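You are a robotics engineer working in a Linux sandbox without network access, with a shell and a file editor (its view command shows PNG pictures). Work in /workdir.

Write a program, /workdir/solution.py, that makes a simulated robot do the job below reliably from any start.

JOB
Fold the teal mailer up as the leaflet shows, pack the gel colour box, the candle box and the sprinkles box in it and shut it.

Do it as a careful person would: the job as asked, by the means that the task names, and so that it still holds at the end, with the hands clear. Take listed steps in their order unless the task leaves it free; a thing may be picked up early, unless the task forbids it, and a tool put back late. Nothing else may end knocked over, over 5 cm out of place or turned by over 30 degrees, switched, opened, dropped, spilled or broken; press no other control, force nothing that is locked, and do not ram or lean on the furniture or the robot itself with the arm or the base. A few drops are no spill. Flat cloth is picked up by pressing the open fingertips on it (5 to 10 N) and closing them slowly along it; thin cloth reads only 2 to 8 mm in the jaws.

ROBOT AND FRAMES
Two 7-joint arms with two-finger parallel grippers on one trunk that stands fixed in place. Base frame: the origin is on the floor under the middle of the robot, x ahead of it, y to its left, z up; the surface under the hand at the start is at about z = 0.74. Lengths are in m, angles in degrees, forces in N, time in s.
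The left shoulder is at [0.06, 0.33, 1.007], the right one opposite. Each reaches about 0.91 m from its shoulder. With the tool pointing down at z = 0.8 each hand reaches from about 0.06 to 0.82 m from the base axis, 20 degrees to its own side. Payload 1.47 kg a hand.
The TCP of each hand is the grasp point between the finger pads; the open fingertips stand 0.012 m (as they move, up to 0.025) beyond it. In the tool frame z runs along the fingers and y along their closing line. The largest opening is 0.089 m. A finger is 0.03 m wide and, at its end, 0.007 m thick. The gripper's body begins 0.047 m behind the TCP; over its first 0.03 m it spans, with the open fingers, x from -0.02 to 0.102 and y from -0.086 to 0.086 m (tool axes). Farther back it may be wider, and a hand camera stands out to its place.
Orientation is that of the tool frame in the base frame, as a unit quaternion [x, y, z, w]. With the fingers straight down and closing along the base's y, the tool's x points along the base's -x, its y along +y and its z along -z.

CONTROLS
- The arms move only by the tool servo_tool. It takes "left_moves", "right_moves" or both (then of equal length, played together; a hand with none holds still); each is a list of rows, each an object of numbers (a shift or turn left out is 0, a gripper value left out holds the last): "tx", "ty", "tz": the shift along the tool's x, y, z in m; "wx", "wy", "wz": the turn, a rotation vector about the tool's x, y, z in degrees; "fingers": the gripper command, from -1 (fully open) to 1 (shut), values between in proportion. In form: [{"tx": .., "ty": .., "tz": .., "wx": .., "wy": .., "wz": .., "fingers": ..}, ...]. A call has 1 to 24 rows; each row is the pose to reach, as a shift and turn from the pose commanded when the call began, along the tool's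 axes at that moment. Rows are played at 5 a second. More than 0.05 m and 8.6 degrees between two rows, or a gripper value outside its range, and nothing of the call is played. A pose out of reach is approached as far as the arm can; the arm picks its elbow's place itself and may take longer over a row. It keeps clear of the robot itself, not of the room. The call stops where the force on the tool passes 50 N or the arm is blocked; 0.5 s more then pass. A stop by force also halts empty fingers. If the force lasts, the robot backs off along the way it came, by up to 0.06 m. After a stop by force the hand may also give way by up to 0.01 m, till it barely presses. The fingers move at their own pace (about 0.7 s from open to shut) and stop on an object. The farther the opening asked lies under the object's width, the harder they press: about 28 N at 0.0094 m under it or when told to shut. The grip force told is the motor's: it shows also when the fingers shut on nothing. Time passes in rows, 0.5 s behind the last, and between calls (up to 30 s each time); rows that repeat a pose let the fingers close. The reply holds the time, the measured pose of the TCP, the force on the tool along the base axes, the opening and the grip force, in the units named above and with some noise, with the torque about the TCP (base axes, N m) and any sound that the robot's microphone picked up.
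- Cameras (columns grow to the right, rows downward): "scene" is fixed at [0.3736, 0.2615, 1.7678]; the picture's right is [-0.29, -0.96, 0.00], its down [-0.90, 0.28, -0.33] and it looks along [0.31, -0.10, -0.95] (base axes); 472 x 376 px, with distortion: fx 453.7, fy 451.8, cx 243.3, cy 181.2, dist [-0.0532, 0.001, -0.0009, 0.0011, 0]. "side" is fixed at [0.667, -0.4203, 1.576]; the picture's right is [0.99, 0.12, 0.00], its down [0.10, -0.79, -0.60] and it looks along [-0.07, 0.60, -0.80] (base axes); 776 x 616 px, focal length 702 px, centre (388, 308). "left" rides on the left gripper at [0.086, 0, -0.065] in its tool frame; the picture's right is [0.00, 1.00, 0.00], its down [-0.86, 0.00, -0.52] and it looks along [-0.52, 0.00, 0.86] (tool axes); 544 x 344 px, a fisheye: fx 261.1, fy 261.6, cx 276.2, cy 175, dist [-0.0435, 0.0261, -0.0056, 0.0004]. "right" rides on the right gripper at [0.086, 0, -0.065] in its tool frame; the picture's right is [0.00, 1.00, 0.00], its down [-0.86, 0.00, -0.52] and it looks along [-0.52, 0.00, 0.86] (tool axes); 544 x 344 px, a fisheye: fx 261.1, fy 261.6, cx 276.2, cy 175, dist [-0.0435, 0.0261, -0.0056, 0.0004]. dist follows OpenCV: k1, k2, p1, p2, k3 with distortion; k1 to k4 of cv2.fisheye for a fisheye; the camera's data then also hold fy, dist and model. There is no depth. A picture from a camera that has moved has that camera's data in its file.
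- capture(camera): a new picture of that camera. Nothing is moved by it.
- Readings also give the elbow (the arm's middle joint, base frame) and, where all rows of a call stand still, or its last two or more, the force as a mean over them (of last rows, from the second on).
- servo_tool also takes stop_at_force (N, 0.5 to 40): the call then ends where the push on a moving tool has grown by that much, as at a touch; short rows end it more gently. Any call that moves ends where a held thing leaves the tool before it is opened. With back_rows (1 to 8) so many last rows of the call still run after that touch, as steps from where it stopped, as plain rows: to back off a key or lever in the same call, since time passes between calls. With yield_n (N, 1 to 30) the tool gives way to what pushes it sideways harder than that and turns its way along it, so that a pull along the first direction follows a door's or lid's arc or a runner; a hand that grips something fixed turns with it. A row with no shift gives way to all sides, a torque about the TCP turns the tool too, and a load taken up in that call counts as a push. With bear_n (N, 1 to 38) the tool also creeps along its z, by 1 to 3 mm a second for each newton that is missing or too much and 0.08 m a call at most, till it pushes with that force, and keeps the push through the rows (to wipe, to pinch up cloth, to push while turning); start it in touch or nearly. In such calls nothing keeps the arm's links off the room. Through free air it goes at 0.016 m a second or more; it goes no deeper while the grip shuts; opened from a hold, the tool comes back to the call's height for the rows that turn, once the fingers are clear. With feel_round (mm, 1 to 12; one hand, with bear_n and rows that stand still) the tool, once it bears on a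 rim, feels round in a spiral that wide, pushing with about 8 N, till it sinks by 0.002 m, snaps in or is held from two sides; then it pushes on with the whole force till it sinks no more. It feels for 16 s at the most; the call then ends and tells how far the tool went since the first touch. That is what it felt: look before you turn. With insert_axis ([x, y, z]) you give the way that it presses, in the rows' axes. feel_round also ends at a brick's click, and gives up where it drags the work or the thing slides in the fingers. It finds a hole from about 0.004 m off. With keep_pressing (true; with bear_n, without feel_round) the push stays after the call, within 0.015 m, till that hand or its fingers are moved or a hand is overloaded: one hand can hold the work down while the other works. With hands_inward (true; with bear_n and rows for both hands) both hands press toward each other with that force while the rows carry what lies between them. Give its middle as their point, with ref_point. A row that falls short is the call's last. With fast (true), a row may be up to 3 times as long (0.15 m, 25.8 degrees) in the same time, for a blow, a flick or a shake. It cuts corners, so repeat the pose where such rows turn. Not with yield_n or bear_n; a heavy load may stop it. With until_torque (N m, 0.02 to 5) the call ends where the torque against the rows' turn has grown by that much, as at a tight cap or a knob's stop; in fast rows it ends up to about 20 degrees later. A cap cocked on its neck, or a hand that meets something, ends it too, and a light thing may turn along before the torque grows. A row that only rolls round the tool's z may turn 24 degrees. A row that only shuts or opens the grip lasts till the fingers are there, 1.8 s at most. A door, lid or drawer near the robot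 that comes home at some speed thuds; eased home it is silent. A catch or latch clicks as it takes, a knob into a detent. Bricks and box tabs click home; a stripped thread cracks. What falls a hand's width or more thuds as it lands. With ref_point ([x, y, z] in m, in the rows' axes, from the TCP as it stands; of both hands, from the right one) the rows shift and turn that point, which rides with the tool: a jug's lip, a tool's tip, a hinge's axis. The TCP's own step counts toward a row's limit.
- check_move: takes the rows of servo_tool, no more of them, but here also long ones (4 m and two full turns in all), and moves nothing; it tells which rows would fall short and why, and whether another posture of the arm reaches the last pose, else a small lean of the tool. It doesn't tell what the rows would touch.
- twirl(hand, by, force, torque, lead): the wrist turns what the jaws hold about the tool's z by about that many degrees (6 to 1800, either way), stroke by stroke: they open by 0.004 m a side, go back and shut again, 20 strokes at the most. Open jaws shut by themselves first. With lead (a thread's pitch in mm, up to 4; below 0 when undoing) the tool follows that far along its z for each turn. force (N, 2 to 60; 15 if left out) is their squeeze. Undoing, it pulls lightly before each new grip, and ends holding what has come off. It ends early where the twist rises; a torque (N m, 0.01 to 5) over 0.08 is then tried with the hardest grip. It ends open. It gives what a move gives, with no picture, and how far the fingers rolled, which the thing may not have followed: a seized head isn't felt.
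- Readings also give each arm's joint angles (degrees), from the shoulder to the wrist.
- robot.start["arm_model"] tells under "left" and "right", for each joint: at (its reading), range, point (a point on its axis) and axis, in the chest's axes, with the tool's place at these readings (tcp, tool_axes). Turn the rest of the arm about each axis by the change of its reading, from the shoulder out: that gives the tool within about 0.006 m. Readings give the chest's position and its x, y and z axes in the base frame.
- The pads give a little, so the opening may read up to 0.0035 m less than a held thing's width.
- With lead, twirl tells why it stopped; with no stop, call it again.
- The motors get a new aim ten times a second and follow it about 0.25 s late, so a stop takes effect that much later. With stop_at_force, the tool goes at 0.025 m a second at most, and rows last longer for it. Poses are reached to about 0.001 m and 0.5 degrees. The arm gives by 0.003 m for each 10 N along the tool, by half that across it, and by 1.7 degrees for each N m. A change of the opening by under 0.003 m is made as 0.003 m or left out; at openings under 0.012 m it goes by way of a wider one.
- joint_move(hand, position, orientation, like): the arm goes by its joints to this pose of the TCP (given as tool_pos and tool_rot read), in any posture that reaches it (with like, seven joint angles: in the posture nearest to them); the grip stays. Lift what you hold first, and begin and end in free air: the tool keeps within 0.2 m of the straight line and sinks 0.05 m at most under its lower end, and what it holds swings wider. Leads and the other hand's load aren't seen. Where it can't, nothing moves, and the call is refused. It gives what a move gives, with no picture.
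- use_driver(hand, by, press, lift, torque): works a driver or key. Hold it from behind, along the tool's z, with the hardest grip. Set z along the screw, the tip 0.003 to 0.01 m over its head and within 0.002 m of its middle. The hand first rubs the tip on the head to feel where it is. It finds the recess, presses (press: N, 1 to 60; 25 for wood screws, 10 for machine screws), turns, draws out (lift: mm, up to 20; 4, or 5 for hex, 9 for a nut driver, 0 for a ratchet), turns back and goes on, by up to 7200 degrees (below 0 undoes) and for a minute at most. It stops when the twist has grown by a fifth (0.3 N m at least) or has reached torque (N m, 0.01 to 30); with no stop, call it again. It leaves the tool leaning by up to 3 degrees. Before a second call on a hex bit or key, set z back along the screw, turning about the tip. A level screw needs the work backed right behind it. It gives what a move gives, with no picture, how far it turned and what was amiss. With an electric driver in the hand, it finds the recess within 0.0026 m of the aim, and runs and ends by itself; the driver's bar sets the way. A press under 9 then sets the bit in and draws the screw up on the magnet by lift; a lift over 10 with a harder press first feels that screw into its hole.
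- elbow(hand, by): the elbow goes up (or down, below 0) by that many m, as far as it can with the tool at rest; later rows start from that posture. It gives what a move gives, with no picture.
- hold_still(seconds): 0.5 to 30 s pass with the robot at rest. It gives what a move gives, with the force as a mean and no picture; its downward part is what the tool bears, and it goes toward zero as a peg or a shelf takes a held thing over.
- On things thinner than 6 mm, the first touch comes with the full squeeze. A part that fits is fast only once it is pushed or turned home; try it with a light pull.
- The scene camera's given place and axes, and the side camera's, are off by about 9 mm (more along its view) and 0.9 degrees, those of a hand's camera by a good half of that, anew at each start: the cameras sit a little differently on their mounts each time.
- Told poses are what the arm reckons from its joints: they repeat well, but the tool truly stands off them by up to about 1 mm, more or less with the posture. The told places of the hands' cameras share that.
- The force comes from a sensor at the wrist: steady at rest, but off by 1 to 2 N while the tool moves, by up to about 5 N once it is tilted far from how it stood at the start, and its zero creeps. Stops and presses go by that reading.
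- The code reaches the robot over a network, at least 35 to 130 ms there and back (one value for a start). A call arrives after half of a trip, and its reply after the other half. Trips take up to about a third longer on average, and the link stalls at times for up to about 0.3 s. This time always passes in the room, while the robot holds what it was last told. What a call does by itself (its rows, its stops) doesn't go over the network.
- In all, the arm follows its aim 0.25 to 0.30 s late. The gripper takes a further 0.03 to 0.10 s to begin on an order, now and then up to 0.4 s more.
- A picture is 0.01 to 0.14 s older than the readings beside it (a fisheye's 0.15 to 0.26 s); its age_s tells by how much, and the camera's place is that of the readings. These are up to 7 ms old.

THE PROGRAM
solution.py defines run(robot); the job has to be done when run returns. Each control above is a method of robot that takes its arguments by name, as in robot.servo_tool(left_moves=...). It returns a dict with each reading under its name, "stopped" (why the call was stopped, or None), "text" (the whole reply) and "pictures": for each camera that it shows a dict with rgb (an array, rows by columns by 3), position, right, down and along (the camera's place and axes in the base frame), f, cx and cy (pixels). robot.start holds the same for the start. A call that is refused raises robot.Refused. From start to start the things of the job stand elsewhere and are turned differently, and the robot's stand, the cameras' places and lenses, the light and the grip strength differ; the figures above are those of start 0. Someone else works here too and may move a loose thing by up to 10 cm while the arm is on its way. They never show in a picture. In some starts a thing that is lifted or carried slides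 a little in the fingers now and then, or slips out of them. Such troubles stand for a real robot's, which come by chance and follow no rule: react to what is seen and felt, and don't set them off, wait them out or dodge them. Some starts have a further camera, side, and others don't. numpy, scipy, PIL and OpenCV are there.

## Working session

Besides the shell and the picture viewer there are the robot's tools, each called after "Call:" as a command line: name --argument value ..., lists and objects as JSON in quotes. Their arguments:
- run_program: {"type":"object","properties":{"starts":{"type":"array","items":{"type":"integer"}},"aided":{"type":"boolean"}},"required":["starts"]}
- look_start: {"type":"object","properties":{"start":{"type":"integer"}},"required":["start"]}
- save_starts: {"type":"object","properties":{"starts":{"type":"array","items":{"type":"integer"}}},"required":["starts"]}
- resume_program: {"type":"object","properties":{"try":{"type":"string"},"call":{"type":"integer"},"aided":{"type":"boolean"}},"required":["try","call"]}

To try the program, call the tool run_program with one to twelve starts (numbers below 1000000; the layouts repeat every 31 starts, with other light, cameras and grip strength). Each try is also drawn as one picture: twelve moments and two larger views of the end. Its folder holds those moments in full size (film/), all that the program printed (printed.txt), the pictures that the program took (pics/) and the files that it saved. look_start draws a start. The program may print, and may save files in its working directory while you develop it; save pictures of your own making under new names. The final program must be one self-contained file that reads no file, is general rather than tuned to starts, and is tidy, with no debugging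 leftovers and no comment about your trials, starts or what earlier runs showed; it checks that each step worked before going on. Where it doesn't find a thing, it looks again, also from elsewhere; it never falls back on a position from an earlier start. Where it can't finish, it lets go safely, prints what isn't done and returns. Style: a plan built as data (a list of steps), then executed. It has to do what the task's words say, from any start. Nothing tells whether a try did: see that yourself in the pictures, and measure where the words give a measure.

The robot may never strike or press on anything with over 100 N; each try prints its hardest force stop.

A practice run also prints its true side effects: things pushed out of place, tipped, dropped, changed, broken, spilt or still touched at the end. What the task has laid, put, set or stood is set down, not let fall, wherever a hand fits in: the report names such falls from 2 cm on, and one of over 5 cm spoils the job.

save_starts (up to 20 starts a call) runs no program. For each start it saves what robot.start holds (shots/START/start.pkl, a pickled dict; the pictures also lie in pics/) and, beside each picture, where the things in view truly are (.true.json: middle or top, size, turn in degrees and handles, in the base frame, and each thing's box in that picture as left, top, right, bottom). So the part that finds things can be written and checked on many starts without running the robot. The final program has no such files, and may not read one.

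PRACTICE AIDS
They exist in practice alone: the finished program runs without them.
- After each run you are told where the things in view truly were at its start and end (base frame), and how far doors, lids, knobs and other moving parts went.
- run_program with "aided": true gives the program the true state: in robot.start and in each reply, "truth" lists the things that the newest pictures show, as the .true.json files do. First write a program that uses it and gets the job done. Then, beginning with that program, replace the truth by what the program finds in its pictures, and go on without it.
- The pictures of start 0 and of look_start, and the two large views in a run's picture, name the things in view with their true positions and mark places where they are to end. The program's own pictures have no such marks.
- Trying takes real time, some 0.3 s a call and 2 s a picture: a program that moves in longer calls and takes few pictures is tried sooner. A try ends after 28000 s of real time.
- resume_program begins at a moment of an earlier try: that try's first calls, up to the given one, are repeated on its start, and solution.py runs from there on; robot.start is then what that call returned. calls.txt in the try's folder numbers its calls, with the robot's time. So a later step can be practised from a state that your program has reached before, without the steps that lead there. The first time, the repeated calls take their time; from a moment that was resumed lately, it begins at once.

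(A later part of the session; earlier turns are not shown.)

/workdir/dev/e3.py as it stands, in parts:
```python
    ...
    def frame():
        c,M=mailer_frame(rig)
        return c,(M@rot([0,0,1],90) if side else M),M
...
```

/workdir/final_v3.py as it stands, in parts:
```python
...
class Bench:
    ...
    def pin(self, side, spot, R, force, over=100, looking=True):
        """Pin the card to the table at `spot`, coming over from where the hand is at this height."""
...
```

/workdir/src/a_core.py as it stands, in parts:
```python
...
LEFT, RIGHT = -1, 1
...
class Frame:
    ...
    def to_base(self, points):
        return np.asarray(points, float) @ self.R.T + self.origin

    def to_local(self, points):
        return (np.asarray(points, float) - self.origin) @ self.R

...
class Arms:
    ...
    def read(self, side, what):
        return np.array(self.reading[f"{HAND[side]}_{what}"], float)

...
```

View /workdir/v/a.png

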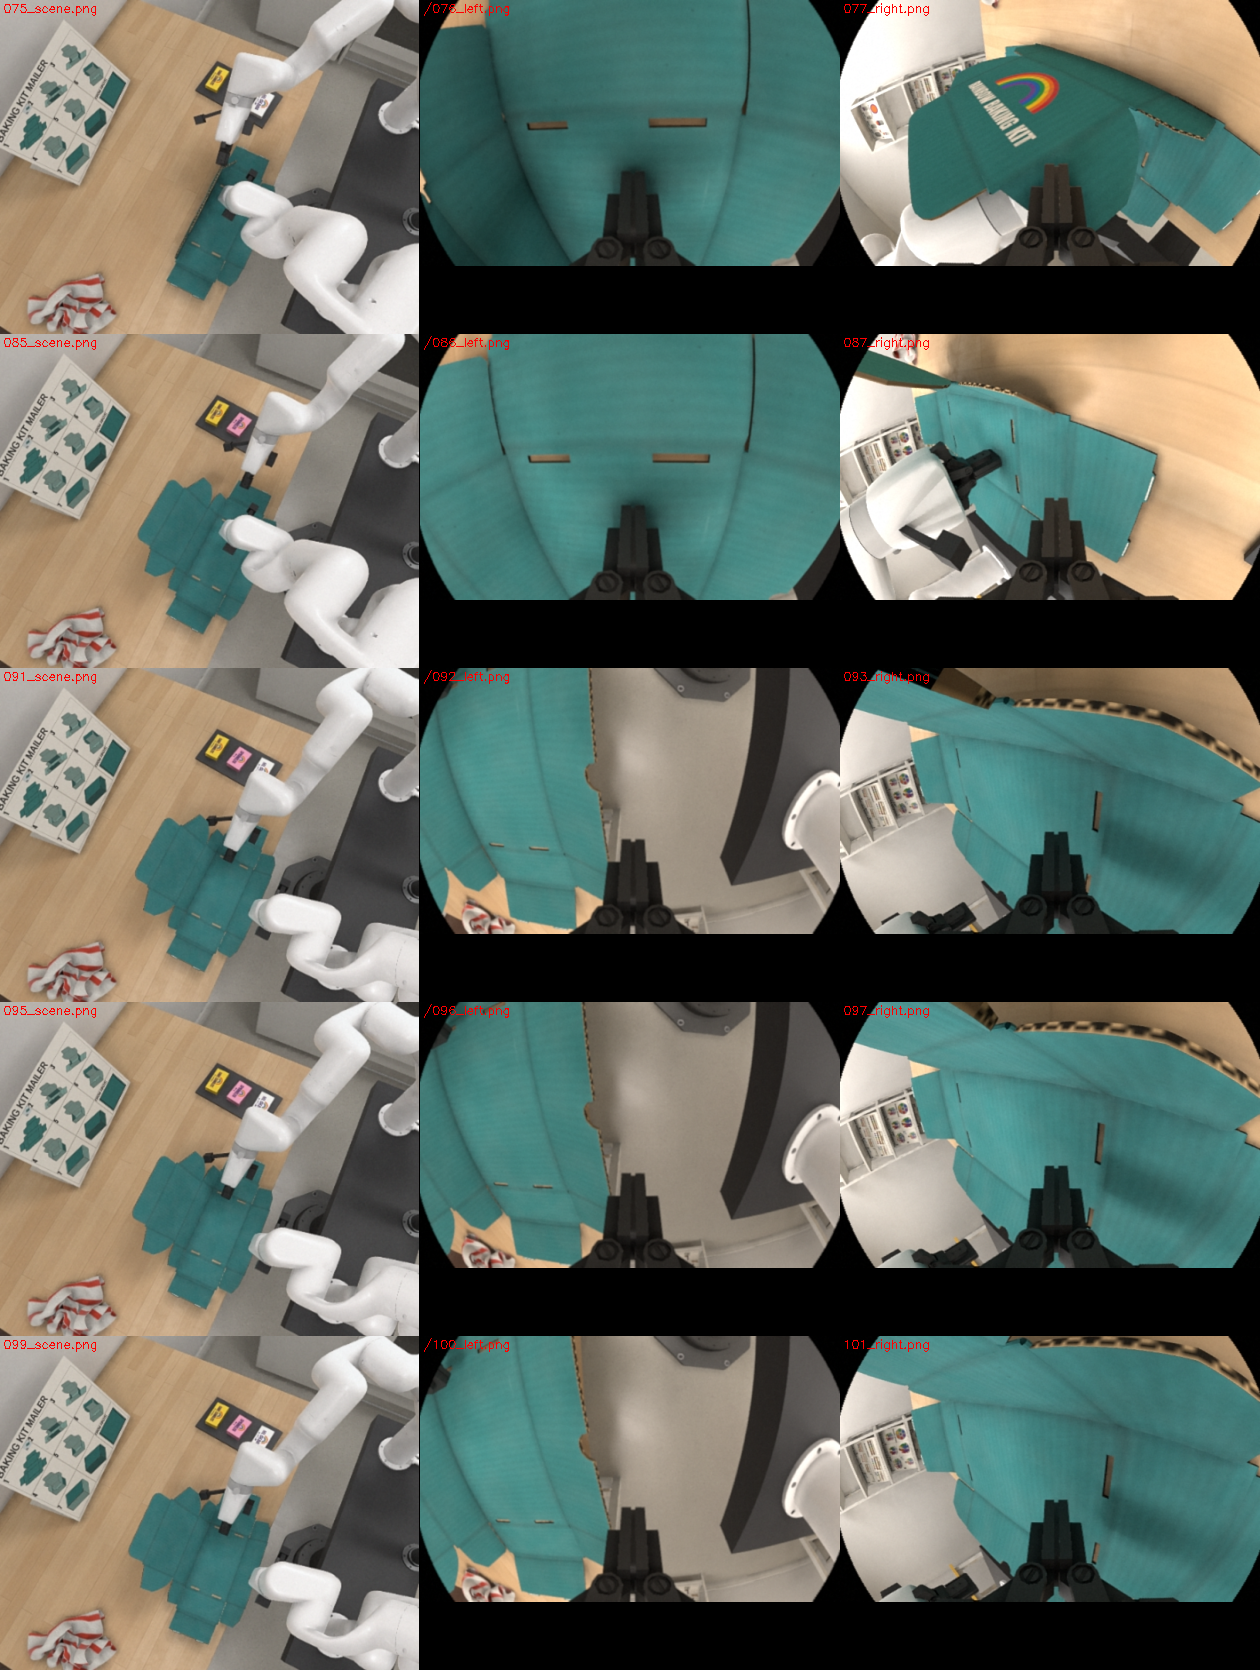

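```bash
cd /workdir/src; ls -la; grep -n "pinned" c_job.py; cat c_job.py | wc -l
```

```text
total 168
drwxr-xr-x 2 agent agent  4096 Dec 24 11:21 .
drwxr-xr-x 9 agent agent  4096 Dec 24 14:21 ..
-rw-r--r-- 1 agent agent 12009 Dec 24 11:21 a_core.py
-rw-r--r-- 1 agent agent  4252 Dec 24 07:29 b_1model.py
-rw-r--r-- 1 agent agent 11531 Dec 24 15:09 b_2vision.py
-rw-r--r-- 1 agent agent  7327 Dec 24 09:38 b_3things.py
-rw-r--r-- 1 agent agent  9041 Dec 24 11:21 b_4bench.py
-rw-r--r-- 1 agent agent 29685 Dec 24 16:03 c_job.py
-rw-r--r-- 1 agent agent  4678 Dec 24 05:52 clear.py
-rw-r--r-- 1 agent agent  7665 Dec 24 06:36 d_dev.py
-rwxr-xr-x 1 agent agent   624 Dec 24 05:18 dv
-rw-r--r-- 1 agent agent  2443 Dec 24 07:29 e_truth.py
-rw-r--r-- 1 agent agent   603 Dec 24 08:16 edit.py
-rw-r--r-- 1 agent agent  5807 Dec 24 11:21 fake.py
-rwxr-xr-x 1 agent agent   501 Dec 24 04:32 jl
-rwxr-xr-x 1 agent agent    61 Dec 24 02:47 last
-rwxr-xr-x 1 agent agent   155 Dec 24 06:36 lg
-rwxr-xr-x 1 agent agent   221 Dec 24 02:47 mk
-rwxr-xr-x 1 agent agent   745 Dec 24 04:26 mos
-rwxr-xr-x 1 agent agent   741 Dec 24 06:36 rs
-rwxr-xr-x 1 agent agent   253 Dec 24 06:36 sm
-rwxr-xr-x 1 agent agent   815 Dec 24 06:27 sw
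-rw-r--r-- 1 agent agent  2512 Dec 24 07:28 vlib.py
-rw-r--r-- 1 agent agent   681 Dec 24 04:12 x.py
126:        pinned = self.frame.to_base([50, -35, 0])
129:        if abs(self.frame.to_local(pinned)[1] + 21) > 6:
579
```

```bash
cd /workdir/src; cat c_job.py
```

```text
# ------------------------------------------------------------------------------------- steps

FRONT_WALL, BACK_WALL = ("wall", FRONT), ("wall", BACK)
TILTED, PRESSING, TUCKING = attitude(front=20), attitude(right=-12), attitude(right=60, front=25)
WALL = 9.5  # the thickness of a locked side wall
WING_GAP = 88.5  # from this far off the middle, the tray has to stay empty for the lid's wings
GRIP_HEIGHT = 7.5  # of the fingertips over the underside of a small box
ELBOW_ROOM = [(205, 0, 0), (205, 90, 0)]  # to be free beside the tray while the hand fetches the boxes
LOOKOUTS = [(440, -140), (480, -300), (600, -150), (380, -40)]


class Job(Bench):
    def survey(self):
        """Find the flat blank, and use it to learn how the cameras sit on their mounts."""
        stops = []
        for stands in SURVEY:
            for side, stand in zip(HAND, stands):
                self.arms.travel(side, overhead(*stand))
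            stops.append(self.eyes.shoot())
        views = sum(stops, [])
        self.eyes.learn_tints(views)
        self.eyes.develop(views)
        rough = search(views, search(stops[-1], Frame(520, 170, -90), {}, 240, 180), {}, 30, 12)
        frame, _ = fit(views, rough, {}, {"x": 20, "y": 20, "yaw": 8}, 30, self.eyes.mounts)
        require(all(agreement(stop, frame, {}) > 0.85 for stop in stops), "the flat mailer was not found")
        self.frame, self.room = frame, Room(views, frame)

    # The front and back walls

    def pry_side(self, side, front):
        """Lift the free edge of a side wall by friction and bend it till it stays up."""
        R = attitude(right=6.5 * side, front=front)
        outer = int(np.sign(R[0, 1])) * side

        def pad(x, z):
            return self.at([side * x, -14 * bool(front), z], R, 72, outer, -bool(front))

        if self.angle("inner", side) > 18:
            return
        self.approach(side, lambda: pad(259, 60))
        self.go(side, pad(259, 8))
        self.arms.tare(side)
        for z in (-0.5, -1.5, -2.5):
            self.go(side, pad(258, z), step=4)
            if self.arms.force(side)[2] > 2.5:
                break
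        for radius in np.arange(69, 62, -1.5):
            self.go(side, pad(176 + radius, z), step=3)
            if side * self.frame.R[:, 0] @ self.arms.force(side) > 6.5:
                break
        self.go(side, [pad(176 + radius * c, z + 69.5 * s) for c, s in map(cos_sin, range(4, 77, 8))])
        self.go(side, [pad(196, 86), pad(262, 86)])
        self.angles["top", side] = 4
        self.confirm(("inner", side), 29, 18)

    def take_handle(self):
        """Bend up the left inner wall, sweep it upright with one pad and pinch it."""
        if self.angle(BACK_WALL) > 25:
            return
        away = self.outward(RIGHT, self.frame.to_base([70, 0, 0]))
        aside = np.interp(self.frame.yaw, [-20, 20], [0, 1])
        R = rot(X, 34 * aside) @ rot(np.cross(away, Z), 20 * (1 - aside)) @ attitude(away)
        self.arms.travel(LEFT, self.at([-215, 0, 110], attitude(), OPEN))
        self.pin(RIGHT, [70, 0], self.frame.R.T @ R, 24)
        self.pry_side(LEFT, 0)
        R = attitude()
        sweep = [(260, 86), (260, 7), (246, 7), (240, 20), (231, 30), (215, 38), (195, 40)]
        self.go(LEFT, [self.at([-x, 0, z], R, 80 if x > 220 else 60, -1) for x, z in sweep]
                + [self.at([-181.5, 0, 40], R, width) for width in (24, 12)], step=30)
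        self.pinch(LEFT, self.at([-181.5, 0, 40], R), CARD)
        self.angles.update({("outer", LEFT): 7, ("top", LEFT): 18, ("inner", LEFT): 65})
        self.go(RIGHT, [self.raised(RIGHT, 100 * Z), BASE.pose([520, -130, 150], attitude(X))])
        self.holder = LEFT

    def drag(self):
        """Bring the blank, by its handle, to where both hands can work on it."""
        if self.angle(BACK_WALL) > 25:
            return
        self.look()
        options = [(Frame(x, y, -90 - max(0, x + 0.28 * y - 530) / 6),
                    abs(x - 485) + abs(y - 245) / 2 + 5 * max(0, self.room.edge + 135 - x))
                   for x in range(445, 526, 10) for y in range(125, 336, 10) if not 170 < y < 220]
        self.slide(LEFT, self.room.choose(options, self.footprint()))
        require(self.look() < 30, "the mailer did not follow the hand")

    def under_lid(self, end, angle):
        """The right hand's pose under the lid's wing, with the blank's tail turned up round a crease of the floor."""
        (c, s), radius = cos_sin(angle), 228 - end * HALF_DEPTH
        R = attitude(right=np.interp(angle, [30, 100], [75, 55]), front=np.interp(angle, [60, 100], [0, -8]))
        return self.at([114, end * HALF_DEPTH + radius * c + 16 * s, radius * s - 17 * c], R)

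    def lift_tail(self):
        """Tip the blank up by its handle, and slip the right fingers under the lid."""
        if self.angle(BACK_WALL) > 25:
            return
        kinked = self.angle(FRONT_WALL) > 18
        pivot, tip = ([0, -HALF_DEPTH, 0], 22) if kinked else ([0, -134, 0], 18)
        grip, rest = self.arms.aim[LEFT], self.under_lid(FRONT, 13)
        self.arms.move({LEFT: [grip, self.frame.turned(grip, pivot, X, tip)],
                        RIGHT: [self.beside(rest, [65, 0, 70]), self.beside(rest, [65, 0, 0])]}, step=30)
        self.go(RIGHT, rest, step=15)
        self.go(LEFT, self.frame.turned(grip, pivot, X, tip / 2), step=15)
        self.go(LEFT, [self.raised(LEFT, [0, 0, 0], 30)] + [self.raised(LEFT, [-15, 0, 0], OPEN)] * 2
                + [self.raised(LEFT, [-20, 0, 70], OPEN)])
        self.angles.update({("outer", LEFT): 0, ("top", LEFT): 6, ("inner", LEFT): 37})

    def kink_front(self):
        """Pin the front wall and lift the rest, so that the wall's edge is left standing off the table."""
        if self.angle(FRONT_WALL) > 18 or self.angle(BACK_WALL) > 25:
            return
        self.pin(LEFT, [35, -100], attitude(X), 22, looking=False)
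        self.go(RIGHT, [self.under_lid(FRONT, a) for a in (25, 35, 45, 55, 65, 74)], step=30)
        self.go(RIGHT, [self.under_lid(FRONT, a) for a in (62, 50, 40, 31)], step=30)
        self.go(LEFT, self.raised(LEFT, 65 * Z), step=20)
        self.go(RIGHT, [self.under_lid(FRONT, a) for a in (20, 13)], step=20)

    def pin_for_back(self):
        """Pin the floor clear of the back wall's swing. The blank can only be placed by sight once it lies flat."""
        R = attitude(X, right=-5, front=6)
        if self.angle(BACK_WALL) > 25:
            start = self.under_lid(BACK, 22)
            self.go(RIGHT, [self.beside(start, [120, 0, 100]), self.beside(start, [70, 0, 0]), start])
        self.pin(LEFT, [50, -35], R, 27, over=60, looking=False)
        pinned = self.frame.to_base([50, -35, 0])
        self.angles.update({BACK_WALL: max(15, self.angle(BACK_WALL)), "lid": 8, ("wing", RIGHT): 10})
        self.confirm(FRONT_WALL, 30, 15)
        if abs(self.frame.to_local(pinned)[1] + 21) > 6:
            self.pin(LEFT, [56, -21], R, 27, over=22, looking=False)

    def raise_back(self):
        """Push the back wall well past upright and keep it there, as the card springs back."""
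        R = attitude(right=42, front=-8)

        def push(angle):
            return self.behind(BACK_WALL, [80, 122], {BACK_WALL: angle}, R)

        self.go(RIGHT, [self.under_lid(BACK, a) for a in range(30, 101, 10)])
        self.angles.update({"lid": 7, ("wing", RIGHT): 3})
        self.confirm(BACK_WALL, 95, 75)
        self.go(RIGHT, self.behind("lid", [100, 220], {BACK_WALL: 108, "lid": 3}, R), step=20)
        self.go(RIGHT, push(106), step=15)
        self.go(RIGHT, [push(a) for a in (114, 122, 129, 135, 141)])
        self.arms.wait(30)
        self.go(RIGHT, [push(a) for a in (125, 110, 95)])
        self.go(RIGHT, [self.raised(RIGHT, [10, 50, 0]), self.raised(RIGHT, [140, 50, 30]),
                        self.at([215, 20, 60], attitude(right=42))], step=30)
        self.angles["lid"] = -10
        self.confirm(BACK_WALL, 72, 60)

    def pin_floor(self, side):
        """Let this hand take over holding the floor down."""
        if self.holder == side:
            return
        if self.holder:
            self.go(-side, [self.raised(-side, 30 * Z), self.at([-side * 200, -10, 100], attitude(right=35))]
                    if side == LEFT else [self.raised(LEFT, [0, -10, 70]), self.at([-35, -152, 80], attitude(X))])
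        if side == LEFT:
            self.pin(LEFT, [-60, 0], attitude(-X, right=-5), 25)
        else:
            self.go(RIGHT, self.at([215, 10, 70], attitude(right=42)))
            self.pin(RIGHT, [82, 20], attitude(right=42), 30, over=25)

    def raise_front(self):
        R = attitude(X)

        def push(angle):
            return self.behind(FRONT_WALL, [-35, -122], {FRONT_WALL: angle}, R)

        self.approach(LEFT, lambda: self.at([-35, -152, 80], R))
        self.go(LEFT, self.at([-35, -152, 6], R))
        sweep = [(143, 6), (140, 11), (133, 23), (125, 33), (115, 42), (99, 51), (81, 55)]
        self.go(LEFT, [self.at([-35, -y, z], R) for y, z in sweep], step=12)
        self.go(LEFT, [push(a) for a in (100, 110, 120, 130, 138)])
        self.arms.wait(30)
        self.go(LEFT, [push(a) for a in (125, 110, 95)] + [self.at([-35, -100, z], R) for z in (60, 100)])
        self.confirm(FRONT_WALL, 80, 65)

    # The ears

    def lay_handle_back(self):
        R = attitude(-X, right=-8)
        self.turn_hand(LEFT, R)
        way = [(165, 110), (165, 52), (195, 48), (212, 34), (222, 18), (226, 8)]
        self.go(LEFT, [self.at([-x, -10, z], R) for x, z in way], step=20)
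        self.go(LEFT, [self.at([-215, -10, z], R) for z in (40, 100)], step=20)
        self.angles.update({("top", LEFT): 3, ("inner", LEFT): 18})
        self.look()

    def fold_ear(self, side, end):
        ear = "ear", side, end
        R = attitude(side * X, right=side * (24 if end == BACK else 12), front=24 if end == BACK else 0)

        def push(angle):
            x, y = np.interp(angle, [0, 70, 140], [161, 149, 145]), np.interp(angle, [70, 130], [107, 88])
            return self.behind(ear, [side * x, end * y], {ear: angle}, R)

        if self.angle(ear) > 80:
            return
        start = self.beside(push(0), [0, end * 14, 0])
        if end == BACK:
            self.go(side, [self.at([side * 215, 0, 100], R), self.beside(start, [side * 45, 0, 45]), start])
        else:
            self.go(side, [self.beside(start, [0, 0, 60]), start])
        self.go(side, [push(a) for a in range(0, 161, 16)])
        self.arms.wait(3)
        self.go(side, [push(135), push(115), self.beside(push(100), [side * 25, -22 * (end == BACK), 60])], step=20)
        self.confirm(ear, 88, 80)

    # The side walls

    def pry_right(self):
        self.straighten(RIGHT, self.at([215, -60, 120], attitude(X + Y, front=15), OPEN))
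        self.pry_side(RIGHT, 26)

    def pull_walls_up(self):
        """Draw the front and back walls upright with a fingertip on each right ear, and clamp the left ears."""
        R = attitude(X, front=-2)
        self.straighten(RIGHT, self.at([215, -20, 110], R, OPEN))
        self.go(RIGHT, [self.at([108, 5, z], R, OPEN) for z in (110, 88)])
        down = self.at([108, -3, 58], R, 42)
        self.go(RIGHT, [self.at([108, 5, 70], R, OPEN), down], step=4)
        self.go(RIGHT, [shifted(down, (down.p - self.arms.measured(RIGHT).p) * Z)] * 2)
        self.angles.update({FRONT_WALL: 87, BACK_WALL: 87})
        self.go(LEFT, self.raised(LEFT, 105 * Z))
        other_way_round = self.frame.origin[1] < 200  # this hold is near the ends of the wrist's roll
        self.turn_hand(LEFT, rot(Z, 35 * other_way_round) @ HOLDING)
        self.clamp(LEFT, 2, 6.2, CARD)
        self.go(RIGHT, self.raised(RIGHT, 50 * Z, OPEN))
        self.turn_hand(RIGHT, attitude(front=17))
        self.slide(LEFT, self.room_near(535, 130 if other_way_round else 210, -103))
        self.bear_down(LEFT, self.arms.aim[LEFT], 18)

    def hold_right_wall(self):
        self.turn_hand(RIGHT, HOLDING)
        self.clamp(RIGHT, 2, 30, WALL)
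        self.let_go(LEFT)
        self.turn_hand(LEFT, attitude(front=17))
        self.slide(RIGHT, self.room_near(555, 120, -97))
        self.bear_down(RIGHT, self.arms.aim[RIGHT], 18)

    def rolling(self, side, x, z, lean=0, width=0):
        """The pose with the back of the inner fingertip this far from the middle and this high."""
        turn = rot(Y, side * lean)
        return self.at([side * x, 0, z] + 7 * side * turn[:, 0], turn @ attitude(front=17), width, -side)

    def astride(self, side, inner, outer):
        """The pose with the tips of the two pads at these (distance from the middle, height)."""
        (dx, dz), (x, z) = np.subtract(outer, inner), np.add(outer, inner) / 2
        return self.at([side * x, 0, z], rot(Y, -side * np.degrees(np.arctan2(dz, dx))) @ TILTED, np.hypot(dx, dz))

    def raise_side(self, side):
        """Lift the side wall over the ears, and end with a finger on either side of it."""
        self.look()
        for step, way in ((48, [(262, 100), (262, 10)]),
                          (15, [(247, 10), (240, 20, 5), (231, 30, 15), (215, 32, 30), (198, 28, 42), (184, 26, 45)]),
                          (15, [(174, 44, 38), (161, 62, 25)]),
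                          (15, [(146, 77, 15), (122, 89, 8)]),
                          (8, [(106, 93, 0, 30), (96, 95, 0, 74), (90, 96, 25, 74), (80, 98, 47, 74)])):
            self.go(side, [self.rolling(side, *point) for point in way], step=step)
        self.go(side, [self.astride(side, (67, 93), (118, 40)), self.astride(side, (65, 87), (116, 39))], step=8)
        self.angles.update({("top", side): 14, ("inner", side): 70})
        self.confirm(("outer", side), 90, 70)

    def roll_side(self, side):
        """Close the inner wall down over the ears and press its tabs home in the floor.

        The pads keep the tabs over their slots, while the palm bears on the wall's top and rolls it inward.
        """
        def press(width):
            with suppress(Failed):
                self.go(side, self.astride(side, (97, 28), (111, 28)), step=6, turn=5)
                self.go(side, [self.at([side * 104.8, 0, 23], TILTED, width)] * 2)
                self.go(side, [self.at([side * 104.8, 0, 12], TILTED, width)] * 2, step=4)
                self.press_harder(side, 24)
                for force, lean in ((24, 1.5), (28, 1.5), (32, 1.5), (35, 0), (38, 0), (40, 0), (41, 0)):
                    self.press_harder(side, force, -side * lean)
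                    if "click" in self.arms.heard:
                        break
                for force, lean in ((28, 1.5), (32, 1.5), (35, 0)):
                    self.press_harder(side, force, -side * lean)
            return "click" in self.arms.heard

        closing = [self.astride(side, *tips) for tips in (
            ((66, 78), (114, 38)), ((68, 58), (113, 36)), ((80, 40), (112, 32)))]
        self.go(side, closing, step=6, turn=5)
        self.arms.heard, self.arms.zero[side] = "", np.zeros(3)
        if not any(map(press, (7.5, 6, 4))):
            self.go(side, closing[::-1], step=6, turn=5)
            raise Failed("the tabs did not click")
        self.locked |= {("outer", side), ("top", side), ("inner", side), ("ear", side, FRONT), ("ear", side, BACK)}
        self.angles.update(dict.fromkeys(self.locked, 90))
        with suppress(OutOfReach):
            self.let_go(side)

    def set_tray(self, free=()):
        """Bring the tray near, with these points beside it free, unless it stands there."""
        self.turn_hand(LEFT, attitude(-X, right=-55))
        goal = self.room_near(480, 130, -90, free, farthest=230)
        if self.holder != RIGHT:
            self.look()
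            if np.linalg.norm(goal.origin - self.frame.origin) < 30 and abs(wrap(goal.yaw - self.frame.yaw)) < 8:
                return
            self.turn_hand(RIGHT, HOLDING)
            self.clamp(RIGHT, 2, 30, WALL)
        self.go(RIGHT, self.arms.measured(RIGHT)._replace(width=0))
        self.slide(RIGHT, goal)
        self.let_go(RIGHT)

    # Packing

    def find(self, name):
        """Where a small box lies, and on what; the hand looks from one place after another."""
        item = ITEMS[name]
        for x, y in LOOKOUTS + [self.frame.to_base([0, -40, 0])[:2]]:
            self.go(RIGHT, overhead(x, y, 190, 150))
            for view in self.eyes.views(("right", "scene")):
                place = locate(view, item, BOARD, [540, -70], 420)
                if place:
                    return place, footing(view, item, place)
        raise Failed(f"the {name} was not found")

    def grip_on(self, item, place, foot):
        R = attitude(X, right=8)
        if place.R[:, 0] @ rot(Z, 75) @ self.outward(RIGHT, place.origin) < 0:
            R = rot(Z, 180) @ R
        return place.pose([0, 0, foot + GRIP_HEIGHT], R, item.width)

    def in_tray(self, place):
        return np.all(np.abs(self.frame.to_local(place.origin)[:2]) < [80, 40])

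    def draw(self, top, shift, force):
        """Slide a box with the fingertips on its top."""
        self.go(RIGHT, [shifted(top, 20 * Z)] * 4)
        self.arms.tare(RIGHT)
        self.bear_down(RIGHT, top, force)
        end = shifted(self.arms.aim[RIGHT], shift)
        self.go(RIGHT, [end, end, shifted(end, 25 * Z)], step=5)

    def pick(self, name):
        item = ITEMS[name]
        place, foot = self.find(name)
        if self.in_tray(place):
            return
        for height in (70, 35, 35, 35, 35):
            self.go(RIGHT, shifted(self.grip_on(item, place, foot), height * Z, 80))
            (view,), expected = self.eyes.views(["right"]), place.origin
            place = locate(view, item, foot, expected, 150)
            require(place, f"the {name} is no longer where it was seen")
            foot = footing(view, item, place)
            shift = room_wanted(view, item, place, foot)
            if shift:
                R = place.R.T @ self.grip_on(item, place, foot).R
                self.draw(place.pose([0, 0, foot + item.height], R, edge=1), shift * place.R[:, 1], 7)
                place = Frame(*place.to_base(shift * Y)[:2], place.yaw)
            elif height < 70 and np.linalg.norm(place.origin - expected) < 10:
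                break
        grip = self.grip_on(item, place, foot)._replace(width=item.width + 20)
        self.go(RIGHT, [shifted(grip, 35 * Z), shifted(grip, 24 * Z)])
        require(not self.arms.feel(RIGHT, grip, 7), f"the fingers met something beside the {name}")
        self.go(RIGHT, [grip._replace(width=item.width - 12)] * 3)
        require(abs(self.arms.width(RIGHT) - item.width) < 4, f"the fingers missed the {name}")

    def put_in(self, name, x):
        """Set the box down in the tray, this far to the right of the middle."""
        item, opening = ITEMS[name], self.arms.aim[RIGHT].width

        def over(x, y, z, turn=0):
            return self.at([x, y, z], rot(Z, turn) @ HOLDING, item.width)._replace(width=opening)

        if opening > item.width:
            return
        self.go(RIGHT, [self.raised(RIGHT, 25 * Z), over(290, -15, 40, -40)], step=30, carrying=True)
        self.look()
        self.go(RIGHT, [over(190, -10, 92), over(x, 0, 92)], step=30, carrying=True)
        self.look()
        tip = self.arms.aim[RIGHT].p + tip_reach(item.width) * self.arms.aim[RIGHT].R[:, 2]
        held = locate(*self.eyes.views(["right"]), item, 92 - GRIP_HEIGHT, tip, 60)
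        y = 4 - ((held.origin - tip) @ self.frame.R[:, 1] if held else 0)
        require(self.arms.width(RIGHT) > item.width - 5, f"the {name} slipped out")
        self.go(RIGHT, [over(x, y, 92), over(x, y, 42)], step=30, carrying=True)
        require(self.arms.feel(RIGHT, over(x, y, CARD), 3), "the floor of the mailer was not felt")
        self.go(RIGHT, [self.raised(RIGHT, z * Z, item.width + 5) for z in (0, 0, 30)], step=15)
        self.go(RIGHT, self.at([0, -5, 90], HOLDING, 70))

    def seen_in_tray(self, name, needed=True):
        """Where the edges of the box lie in the tray, in the mailer's frame."""
        for x in (0, -40, 40):
            self.go(RIGHT, self.at([x, -10, 130], HOLDING, OPEN))
            place = locate(*self.eyes.views(["right"]), ITEMS[name], CARD, self.frame.origin, 120)
            if place and self.in_tray(place):
                return self.frame.to_local(place.to_base(box_edges(ITEMS[name])))
        require(not needed, f"the {name} is not in the mailer")
        return None

    def push_aside(self, name, goal):
        """Push the box on till its middle is at X = `goal`, which leaves a gap at the wall for the lid's wing."""
        side, offset = np.sign(goal), ITEMS[name].width / 2 + 7
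        for _ in range(2):
            x, y, _ = self.seen_in_tray(name).mean(axis=0)
            if side * (goal - x) < 3 or side * x < -30:
                return
            start, end = x - side * (offset + 10), goal - side * offset
            self.go(RIGHT, [self.at([start, y, z], HOLDING) for z in (90, 30)])
            if not self.arms.feel(RIGHT, self.at([start, y, 15], HOLDING), 5):
                self.go(RIGHT, [self.at([x, y, 15], HOLDING) for x in (end, end, end - side * 9)], step=8)
            self.go(RIGHT, self.raised(RIGHT, 80 * Z))

    def clear_gap(self, name):
        """Draw the box back from the side wall, should it lie where the lid's wing has to go."""
        for _ in range(3):
            edges = self.seen_in_tray(name, needed=False)
            excess = 0 if edges is None else np.abs(edges[:, 0]).max() - WING_GAP
            if excess <= 0:
                return
            x, y, _ = edges.mean(axis=0)
            top = self.at([0.8 * x, y, CARD + ITEMS[name].height], HOLDING, 0, 0, 1)
            self.go(RIGHT, [shifted(top, 75 * Z)] * 3)
            self.draw(top, -np.sign(x) * (excess + 6) * self.frame.R[:, 0], 3)
            self.go(RIGHT, shifted(top, 75 * Z))
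            self.look()

    # The lid

    def pinch_lid(self):
        def grip(width=0):
            turn, shift = folded(self.angles)["lid"]
            return self.at(turn @ [-78, 222, CARD / 2] + shift, attitude(-X, right=-55), width)

        self.go(RIGHT, self.at([150, -40, 170], HOLDING))
        self.approach(LEFT, lambda: backed(grip(50), 90))
        self.go(LEFT, [backed(grip(50), 80), grip(40)], step=20)
        self.pinch(LEFT, grip(), CARD)
        self.go(LEFT, self.at([-78, HALF_DEPTH, 157], attitude(-X, right=-55)), step=5)
        self.angles["lid"] = 90 - self.angle(BACK_WALL)
        self.holder = LEFT

    def fold_flap(self):
        def push(angle):
            R = attitude(X, right=30, front=np.interp(angle, [0, 90, 165], [-3, 10, 30]))
            return self.behind("flap", [20, 264.5 + 50], {"flap": angle}, R)

        self.turn_hand(RIGHT, attitude(X, right=30))
        self.look()
        start = self.beside(push(0), 14 * Y)
        self.go(RIGHT, [self.beside(start, [200, 10, 20]), start])
        self.go(RIGHT, [push(a) for a in range(0, 145, 12)])
        self.arms.wait(15)
        self.go(RIGHT, [push(a) for a in (125, 105, 80)] + [self.beside(push(80), [120, -20, 40])])
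        self.confirm("flap", 85, 68)

    def fold_wing(self, side):
        wing = "wing", side

        def push(angle):
            R = attitude(side * X, right=side * 60, front=np.interp(angle, [0, 90, 160], [-5, 5, 25]))
            return self.behind(wing, [side * (96.3 + 47), 202], {wing: angle}, R)

        start = self.beside(push(0), 14 * Y)
        self.go(side, [self.beside(start, [side * 90, -40, 40]), self.beside(start, [side * 60, 0, 20]), start])
        self.go(side, [push(a) for a in range(0, 161, 16)])
        self.arms.wait(8)
        self.go(side, [push(a) for a in (135, 115, 95)] + [self.beside(push(95), [side * 70, 0, 20])])
        self.confirm(wing, 90, 76)

    def hold_beside_wing(self):
        R = attitude(-Y, front=20)
        self.turn_hand(RIGHT, R)
        self.go(RIGHT, self.at([150, -60, 110], R, 50))
        self.clamp(RIGHT, -22, 30, WALL, R)
        self.let_go(LEFT)
        self.look("lid")

    def lower_lid(self):
        """Ride the crease between lid and flap down, till the wings have entered the tray."""
        def on_crease(angle, press):
            turn, shift = folded({**self.angles, "lid": angle})["lid"]
            return self.at(turn @ [-30, 264.5, CARD / 2] + shift + (CARD / 2 - press) * Z, PRESSING)

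        self.turn_hand(LEFT, PRESSING)
        self.approach(LEFT, lambda: [self.beside(on_crease(0, 0), [-150, 0, 40]), on_crease(self.angle("lid"), -30)])
        start = self.angle("lid")
        self.go(LEFT, on_crease(start, -8))
        self.go(LEFT, [on_crease(a, 2) for a in np.linspace(start, max(start, 5), 4)], step=4)
        if self.holder == RIGHT:
            self.let_go(RIGHT)
            self.go(RIGHT, self.at([190, -80, 130], attitude(-Y, front=20)))
        self.turn_hand(RIGHT, TUCKING)
        self.go(LEFT, [on_crease(a, 2) for a in np.linspace(max(start, 5), 54, 11)])
        self.confirm("lid", 53, 42)

    def on_lid(self, angle, radius=35, R=PRESSING):
        return shifted(self.behind("lid", [0, 134.8 + radius], {"lid": angle}, R), -4 * Z)

    def hold_lid(self):
        """Slide the left fingertips down to near the hinge, where they bear hard enough to steady the tray."""
        R = attitude(right=-12, front=-25)
        self.approach(LEFT, lambda: [self.on_lid(52, 130, R), self.on_lid(53, 90, R), self.on_lid(54)], step=10, turn=5)

    def tuck(self):
        """Keep the flap bent in with the right hand while the left brings its edge down behind the front wall."""
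        def on_flap(lid, flap, radius):
            return self.behind("flap", [10, 264.5 + radius], {"lid": lid, "flap": flap}, TUCKING)

        lid, flap = self.angle("lid"), self.angle("flap")
        start = on_flap(lid, flap - 22, 42)
        self.go(RIGHT, [self.beside(start, [190, -20, 10]), self.beside(start, [0, -20, 10]), start])
        self.go(RIGHT, [on_flap(lid, a, 42) for a in np.linspace(flap - 10, 118, 6)])
        self.angles["flap"] = 114
        self.look()
        course = [(58, 118, 40), (62, 118, 37), (66, 117, 33), (70, 114, 28), (75, 110, 24)]
        self.arms.move({LEFT: [self.on_lid(stage[0]) for stage in course],
                        RIGHT: [on_flap(*stage) for stage in course]}, step=4)
        self.go(RIGHT, [self.raised(RIGHT, [0, -40, 5]), self.raised(RIGHT, [130, -40, 160])], step=20)
        self.angles["lid"] = 72
        self.confirm("flap", 100, 92)

    def press_home(self):
        self.go(LEFT, self.on_lid(82), step=4)
        self.bear_down(LEFT, self.on_lid(86), 24)
        self.go(LEFT, [shifted(self.arms.measured(LEFT), height * Z, 0) for height in (0, 0, 100)], step=15)
        self.angles["flap"] = 89

    def inspect(self):
        """See from the side that the lid has stayed down."""
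        self.turn_hand(RIGHT, attitude())
        self.view_from(LEFT, 100, 45)
        self.confirm("lid", 90, 84)


PLAN = [
    ("find the mailer", [(Job.survey,)]),
    ("raise the back wall", [(Job.take_handle,), (Job.drag,), (Job.lift_tail,), (Job.kink_front,),
                             (Job.pin_for_back,), (Job.raise_back,)]),
    ("raise the front wall", [(Job.pin_floor, RIGHT), (Job.raise_front,)]),
    ("fold the left ears in", [(Job.pin_floor, RIGHT), (Job.lay_handle_back,),
                               (Job.fold_ear, LEFT, BACK), (Job.fold_ear, LEFT, FRONT)]),
    ("fold the right ears in", [(Job.pin_floor, LEFT), (Job.turn_hand, RIGHT, attitude(right=20)),
                                (Job.fold_ear, RIGHT, BACK), (Job.fold_ear, RIGHT, FRONT)]),
    ("lock the right side wall", [(Job.pin_floor, LEFT), (Job.pry_right,), (Job.pull_walls_up,),
                                  (Job.raise_side, RIGHT), (Job.roll_side, RIGHT)]),
    ("lock the left side wall", [(Job.hold_right_wall,), (Job.raise_side, LEFT), (Job.roll_side, LEFT)]),
    ("set the tray in place", [(Job.set_tray, ELBOW_ROOM)]),
    ("pack the gel colour box", [(Job.pick, "gel colour box"), (Job.put_in, "gel colour box", -24),
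                                 (Job.push_aside, "gel colour box", -60)]),
    ("pack the candle box", [(Job.pick, "candle box"), (Job.put_in, "candle box", 24),
                             (Job.push_aside, "candle box", 62)]),
    ("pack the sprinkles box", [(Job.pick, "sprinkles box"), (Job.put_in, "sprinkles box", 2),
                                (Job.seen_in_tray, "sprinkles box")]),
    ("make room for the lid's wings", [(Job.clear_gap, "gel colour box"), (Job.clear_gap, "candle box")]),
    ("fold the flap and the right wing", [(Job.set_tray,), (Job.pinch_lid,), (Job.fold_flap,), (Job.fold_wing, RIGHT)]),
    ("fold the left wing", [(Job.hold_beside_wing,), (Job.fold_wing, LEFT)]),
    ("shut the lid", [(Job.lower_lid,), (Job.hold_lid,), (Job.tuck,), (Job.press_home,), (Job.inspect,)]),
]


def carry_out(job, name, steps):
    """Do one part of the plan; after a mishap let go, look again and begin that part anew."""
    for attempt in range(3):
        try:
            if attempt and job.frame:
                job.take_stock()
            for action, *arguments in steps:
                action(job, *arguments)
            return True
        except (Failed, job.arms.robot.Refused) as trouble:
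            print(f"Could not {name}: {trouble}")
            job.withdraw()
    return False


def run(robot):
    job = Job(robot)
    for number, (name, steps) in enumerate(PLAN):
        if not carry_out(job, name, steps):
            print("Not done: " + "; ".join(name for name, _ in PLAN[number:]))
            return
    print("The mailer is folded, packed and shut.")
```

```bash
cd /workdir/src; python3 - <<'E'
s=open('c_job.py').read()
a='''        pinned = self.frame.to_base([50, -35, 0])
'''
assert a in s; s=s.replace(a,'')
a='''        if abs(self.frame.to_local(pinned)[1] + 21) > 6:
            self.pin(LEFT, [56, -21], R, 27, over=22, looking=False)
'''
assert a in s; s=s.replace(a,'')
open('c_job.py','w').write(s)
E
cat a_core.py b_*.py c_job.py > /tmp/v4.py; diff ../final_v3.py /tmp/v4.py; cat mk
```

```text
415c415
<         """The median colour of the wood in view."""
---
>         """The median colour of the wood in view, which under any colour cast is the warmest large area."""
418,419c418,421
<         red, green, blue = colours.T
<         wooden = (red > 1.1 * green) & (green > 1.15 * blue) & (blue > 25) & (red < 253)
---
>         colours = colours[colours.min(axis=1) > 25]
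>         require(len(colours), f"the {self.name} camera shows nothing")
>         warmth = np.log(colours[:, 0] / colours[:, 2])
>         wooden = (np.abs(warmth - np.percentile(warmth, 85)) < 0.2) & (colours[:, 0] < 253)
1035a1038,1047
>     def pin_for_back(self):
>         """Pin the floor clear of the back wall's swing. The blank can only be placed by sight once it lies flat."""
>         R = attitude(X, right=-5, front=6)
>         if self.angle(BACK_WALL) > 25:
>             start = self.under_lid(BACK, 22)
>             self.go(RIGHT, [self.beside(start, [120, 0, 100]), self.beside(start, [70, 0, 0]), start])
>         self.pin(LEFT, [50, -35], R, 27, over=60, looking=False)
>         self.angles.update({BACK_WALL: max(15, self.angle(BACK_WALL)), "lid": 8, ("wing", RIGHT): 10})
>         self.confirm(FRONT_WALL, 30, 15)
> 
1043,1048d1054
<         if self.angle(BACK_WALL) > 25:
<             start = self.under_lid(BACK, 22)
<             self.go(RIGHT, [self.beside(start, [120, 0, 100]), self.beside(start, [70, 0, 0]), start])
<         self.pin(LEFT, [50, -35], attitude(X, right=-5, front=6), 27, over=60, looking=False)
<         self.angles.update({BACK_WALL: max(15, self.angle(BACK_WALL)), "lid": 8, ("wing", RIGHT): 10})
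<         self.confirm(FRONT_WALL, 30, 15)
1109c1115
<         if self.angle(ear) > 72:
---
>         if self.angle(ear) > 80:
1119c1125
<         self.confirm(ear, 88, 72)
---
>         self.confirm(ear, 88, 80)
1203a1210,1211
>         with suppress(OutOfReach):
>             self.let_go(side)
1442c1450,1451
<     ("raise the back wall", [(Job.take_handle,), (Job.drag,), (Job.lift_tail,), (Job.kink_front,), (Job.raise_back,)]),
---
>     ("raise the back wall", [(Job.take_handle,), (Job.drag,), (Job.lift_tail,), (Job.kink_front,),
>                              (Job.pin_for_back,), (Job.raise_back,)]),
1446c1455,1456
<     ("fold the right ears in", [(Job.pin_floor, LEFT), (Job.fold_ear, RIGHT, BACK), (Job.fold_ear, RIGHT, FRONT)]),
---
>     ("fold the right ears in", [(Job.pin_floor, LEFT), (Job.turn_hand, RIGHT, attitude(right=20)),
>                                 (Job.fold_ear, RIGHT, BACK), (Job.fold_ear, RIGHT, FRONT)]),
1448,1450c1458,1459
<                                   (Job.raise_side, RIGHT), (Job.roll_side, RIGHT), (Job.let_go, RIGHT)]),
<     ("lock the left side wall", [(Job.hold_right_wall,), (Job.raise_side, LEFT), (Job.roll_side, LEFT),
<                                  (Job.let_go, LEFT)]),
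---
>                                   (Job.raise_side, RIGHT), (Job.roll_side, RIGHT)]),
>     ("lock the left side wall", [(Job.hold_right_wall,), (Job.raise_side, LEFT), (Job.roll_side, LEFT)]),
#!/bin/bash
# usage: mk "args of dev_run"
cd /workdir/src; cat a_core.py $(ls b_*.py 2>/dev/null) c_job.py ../dev/model0.py d_dev.py e_truth.py > ../solution.py; echo "def run(robot): dev_run(robot,$1)" >> ../solution.py
```

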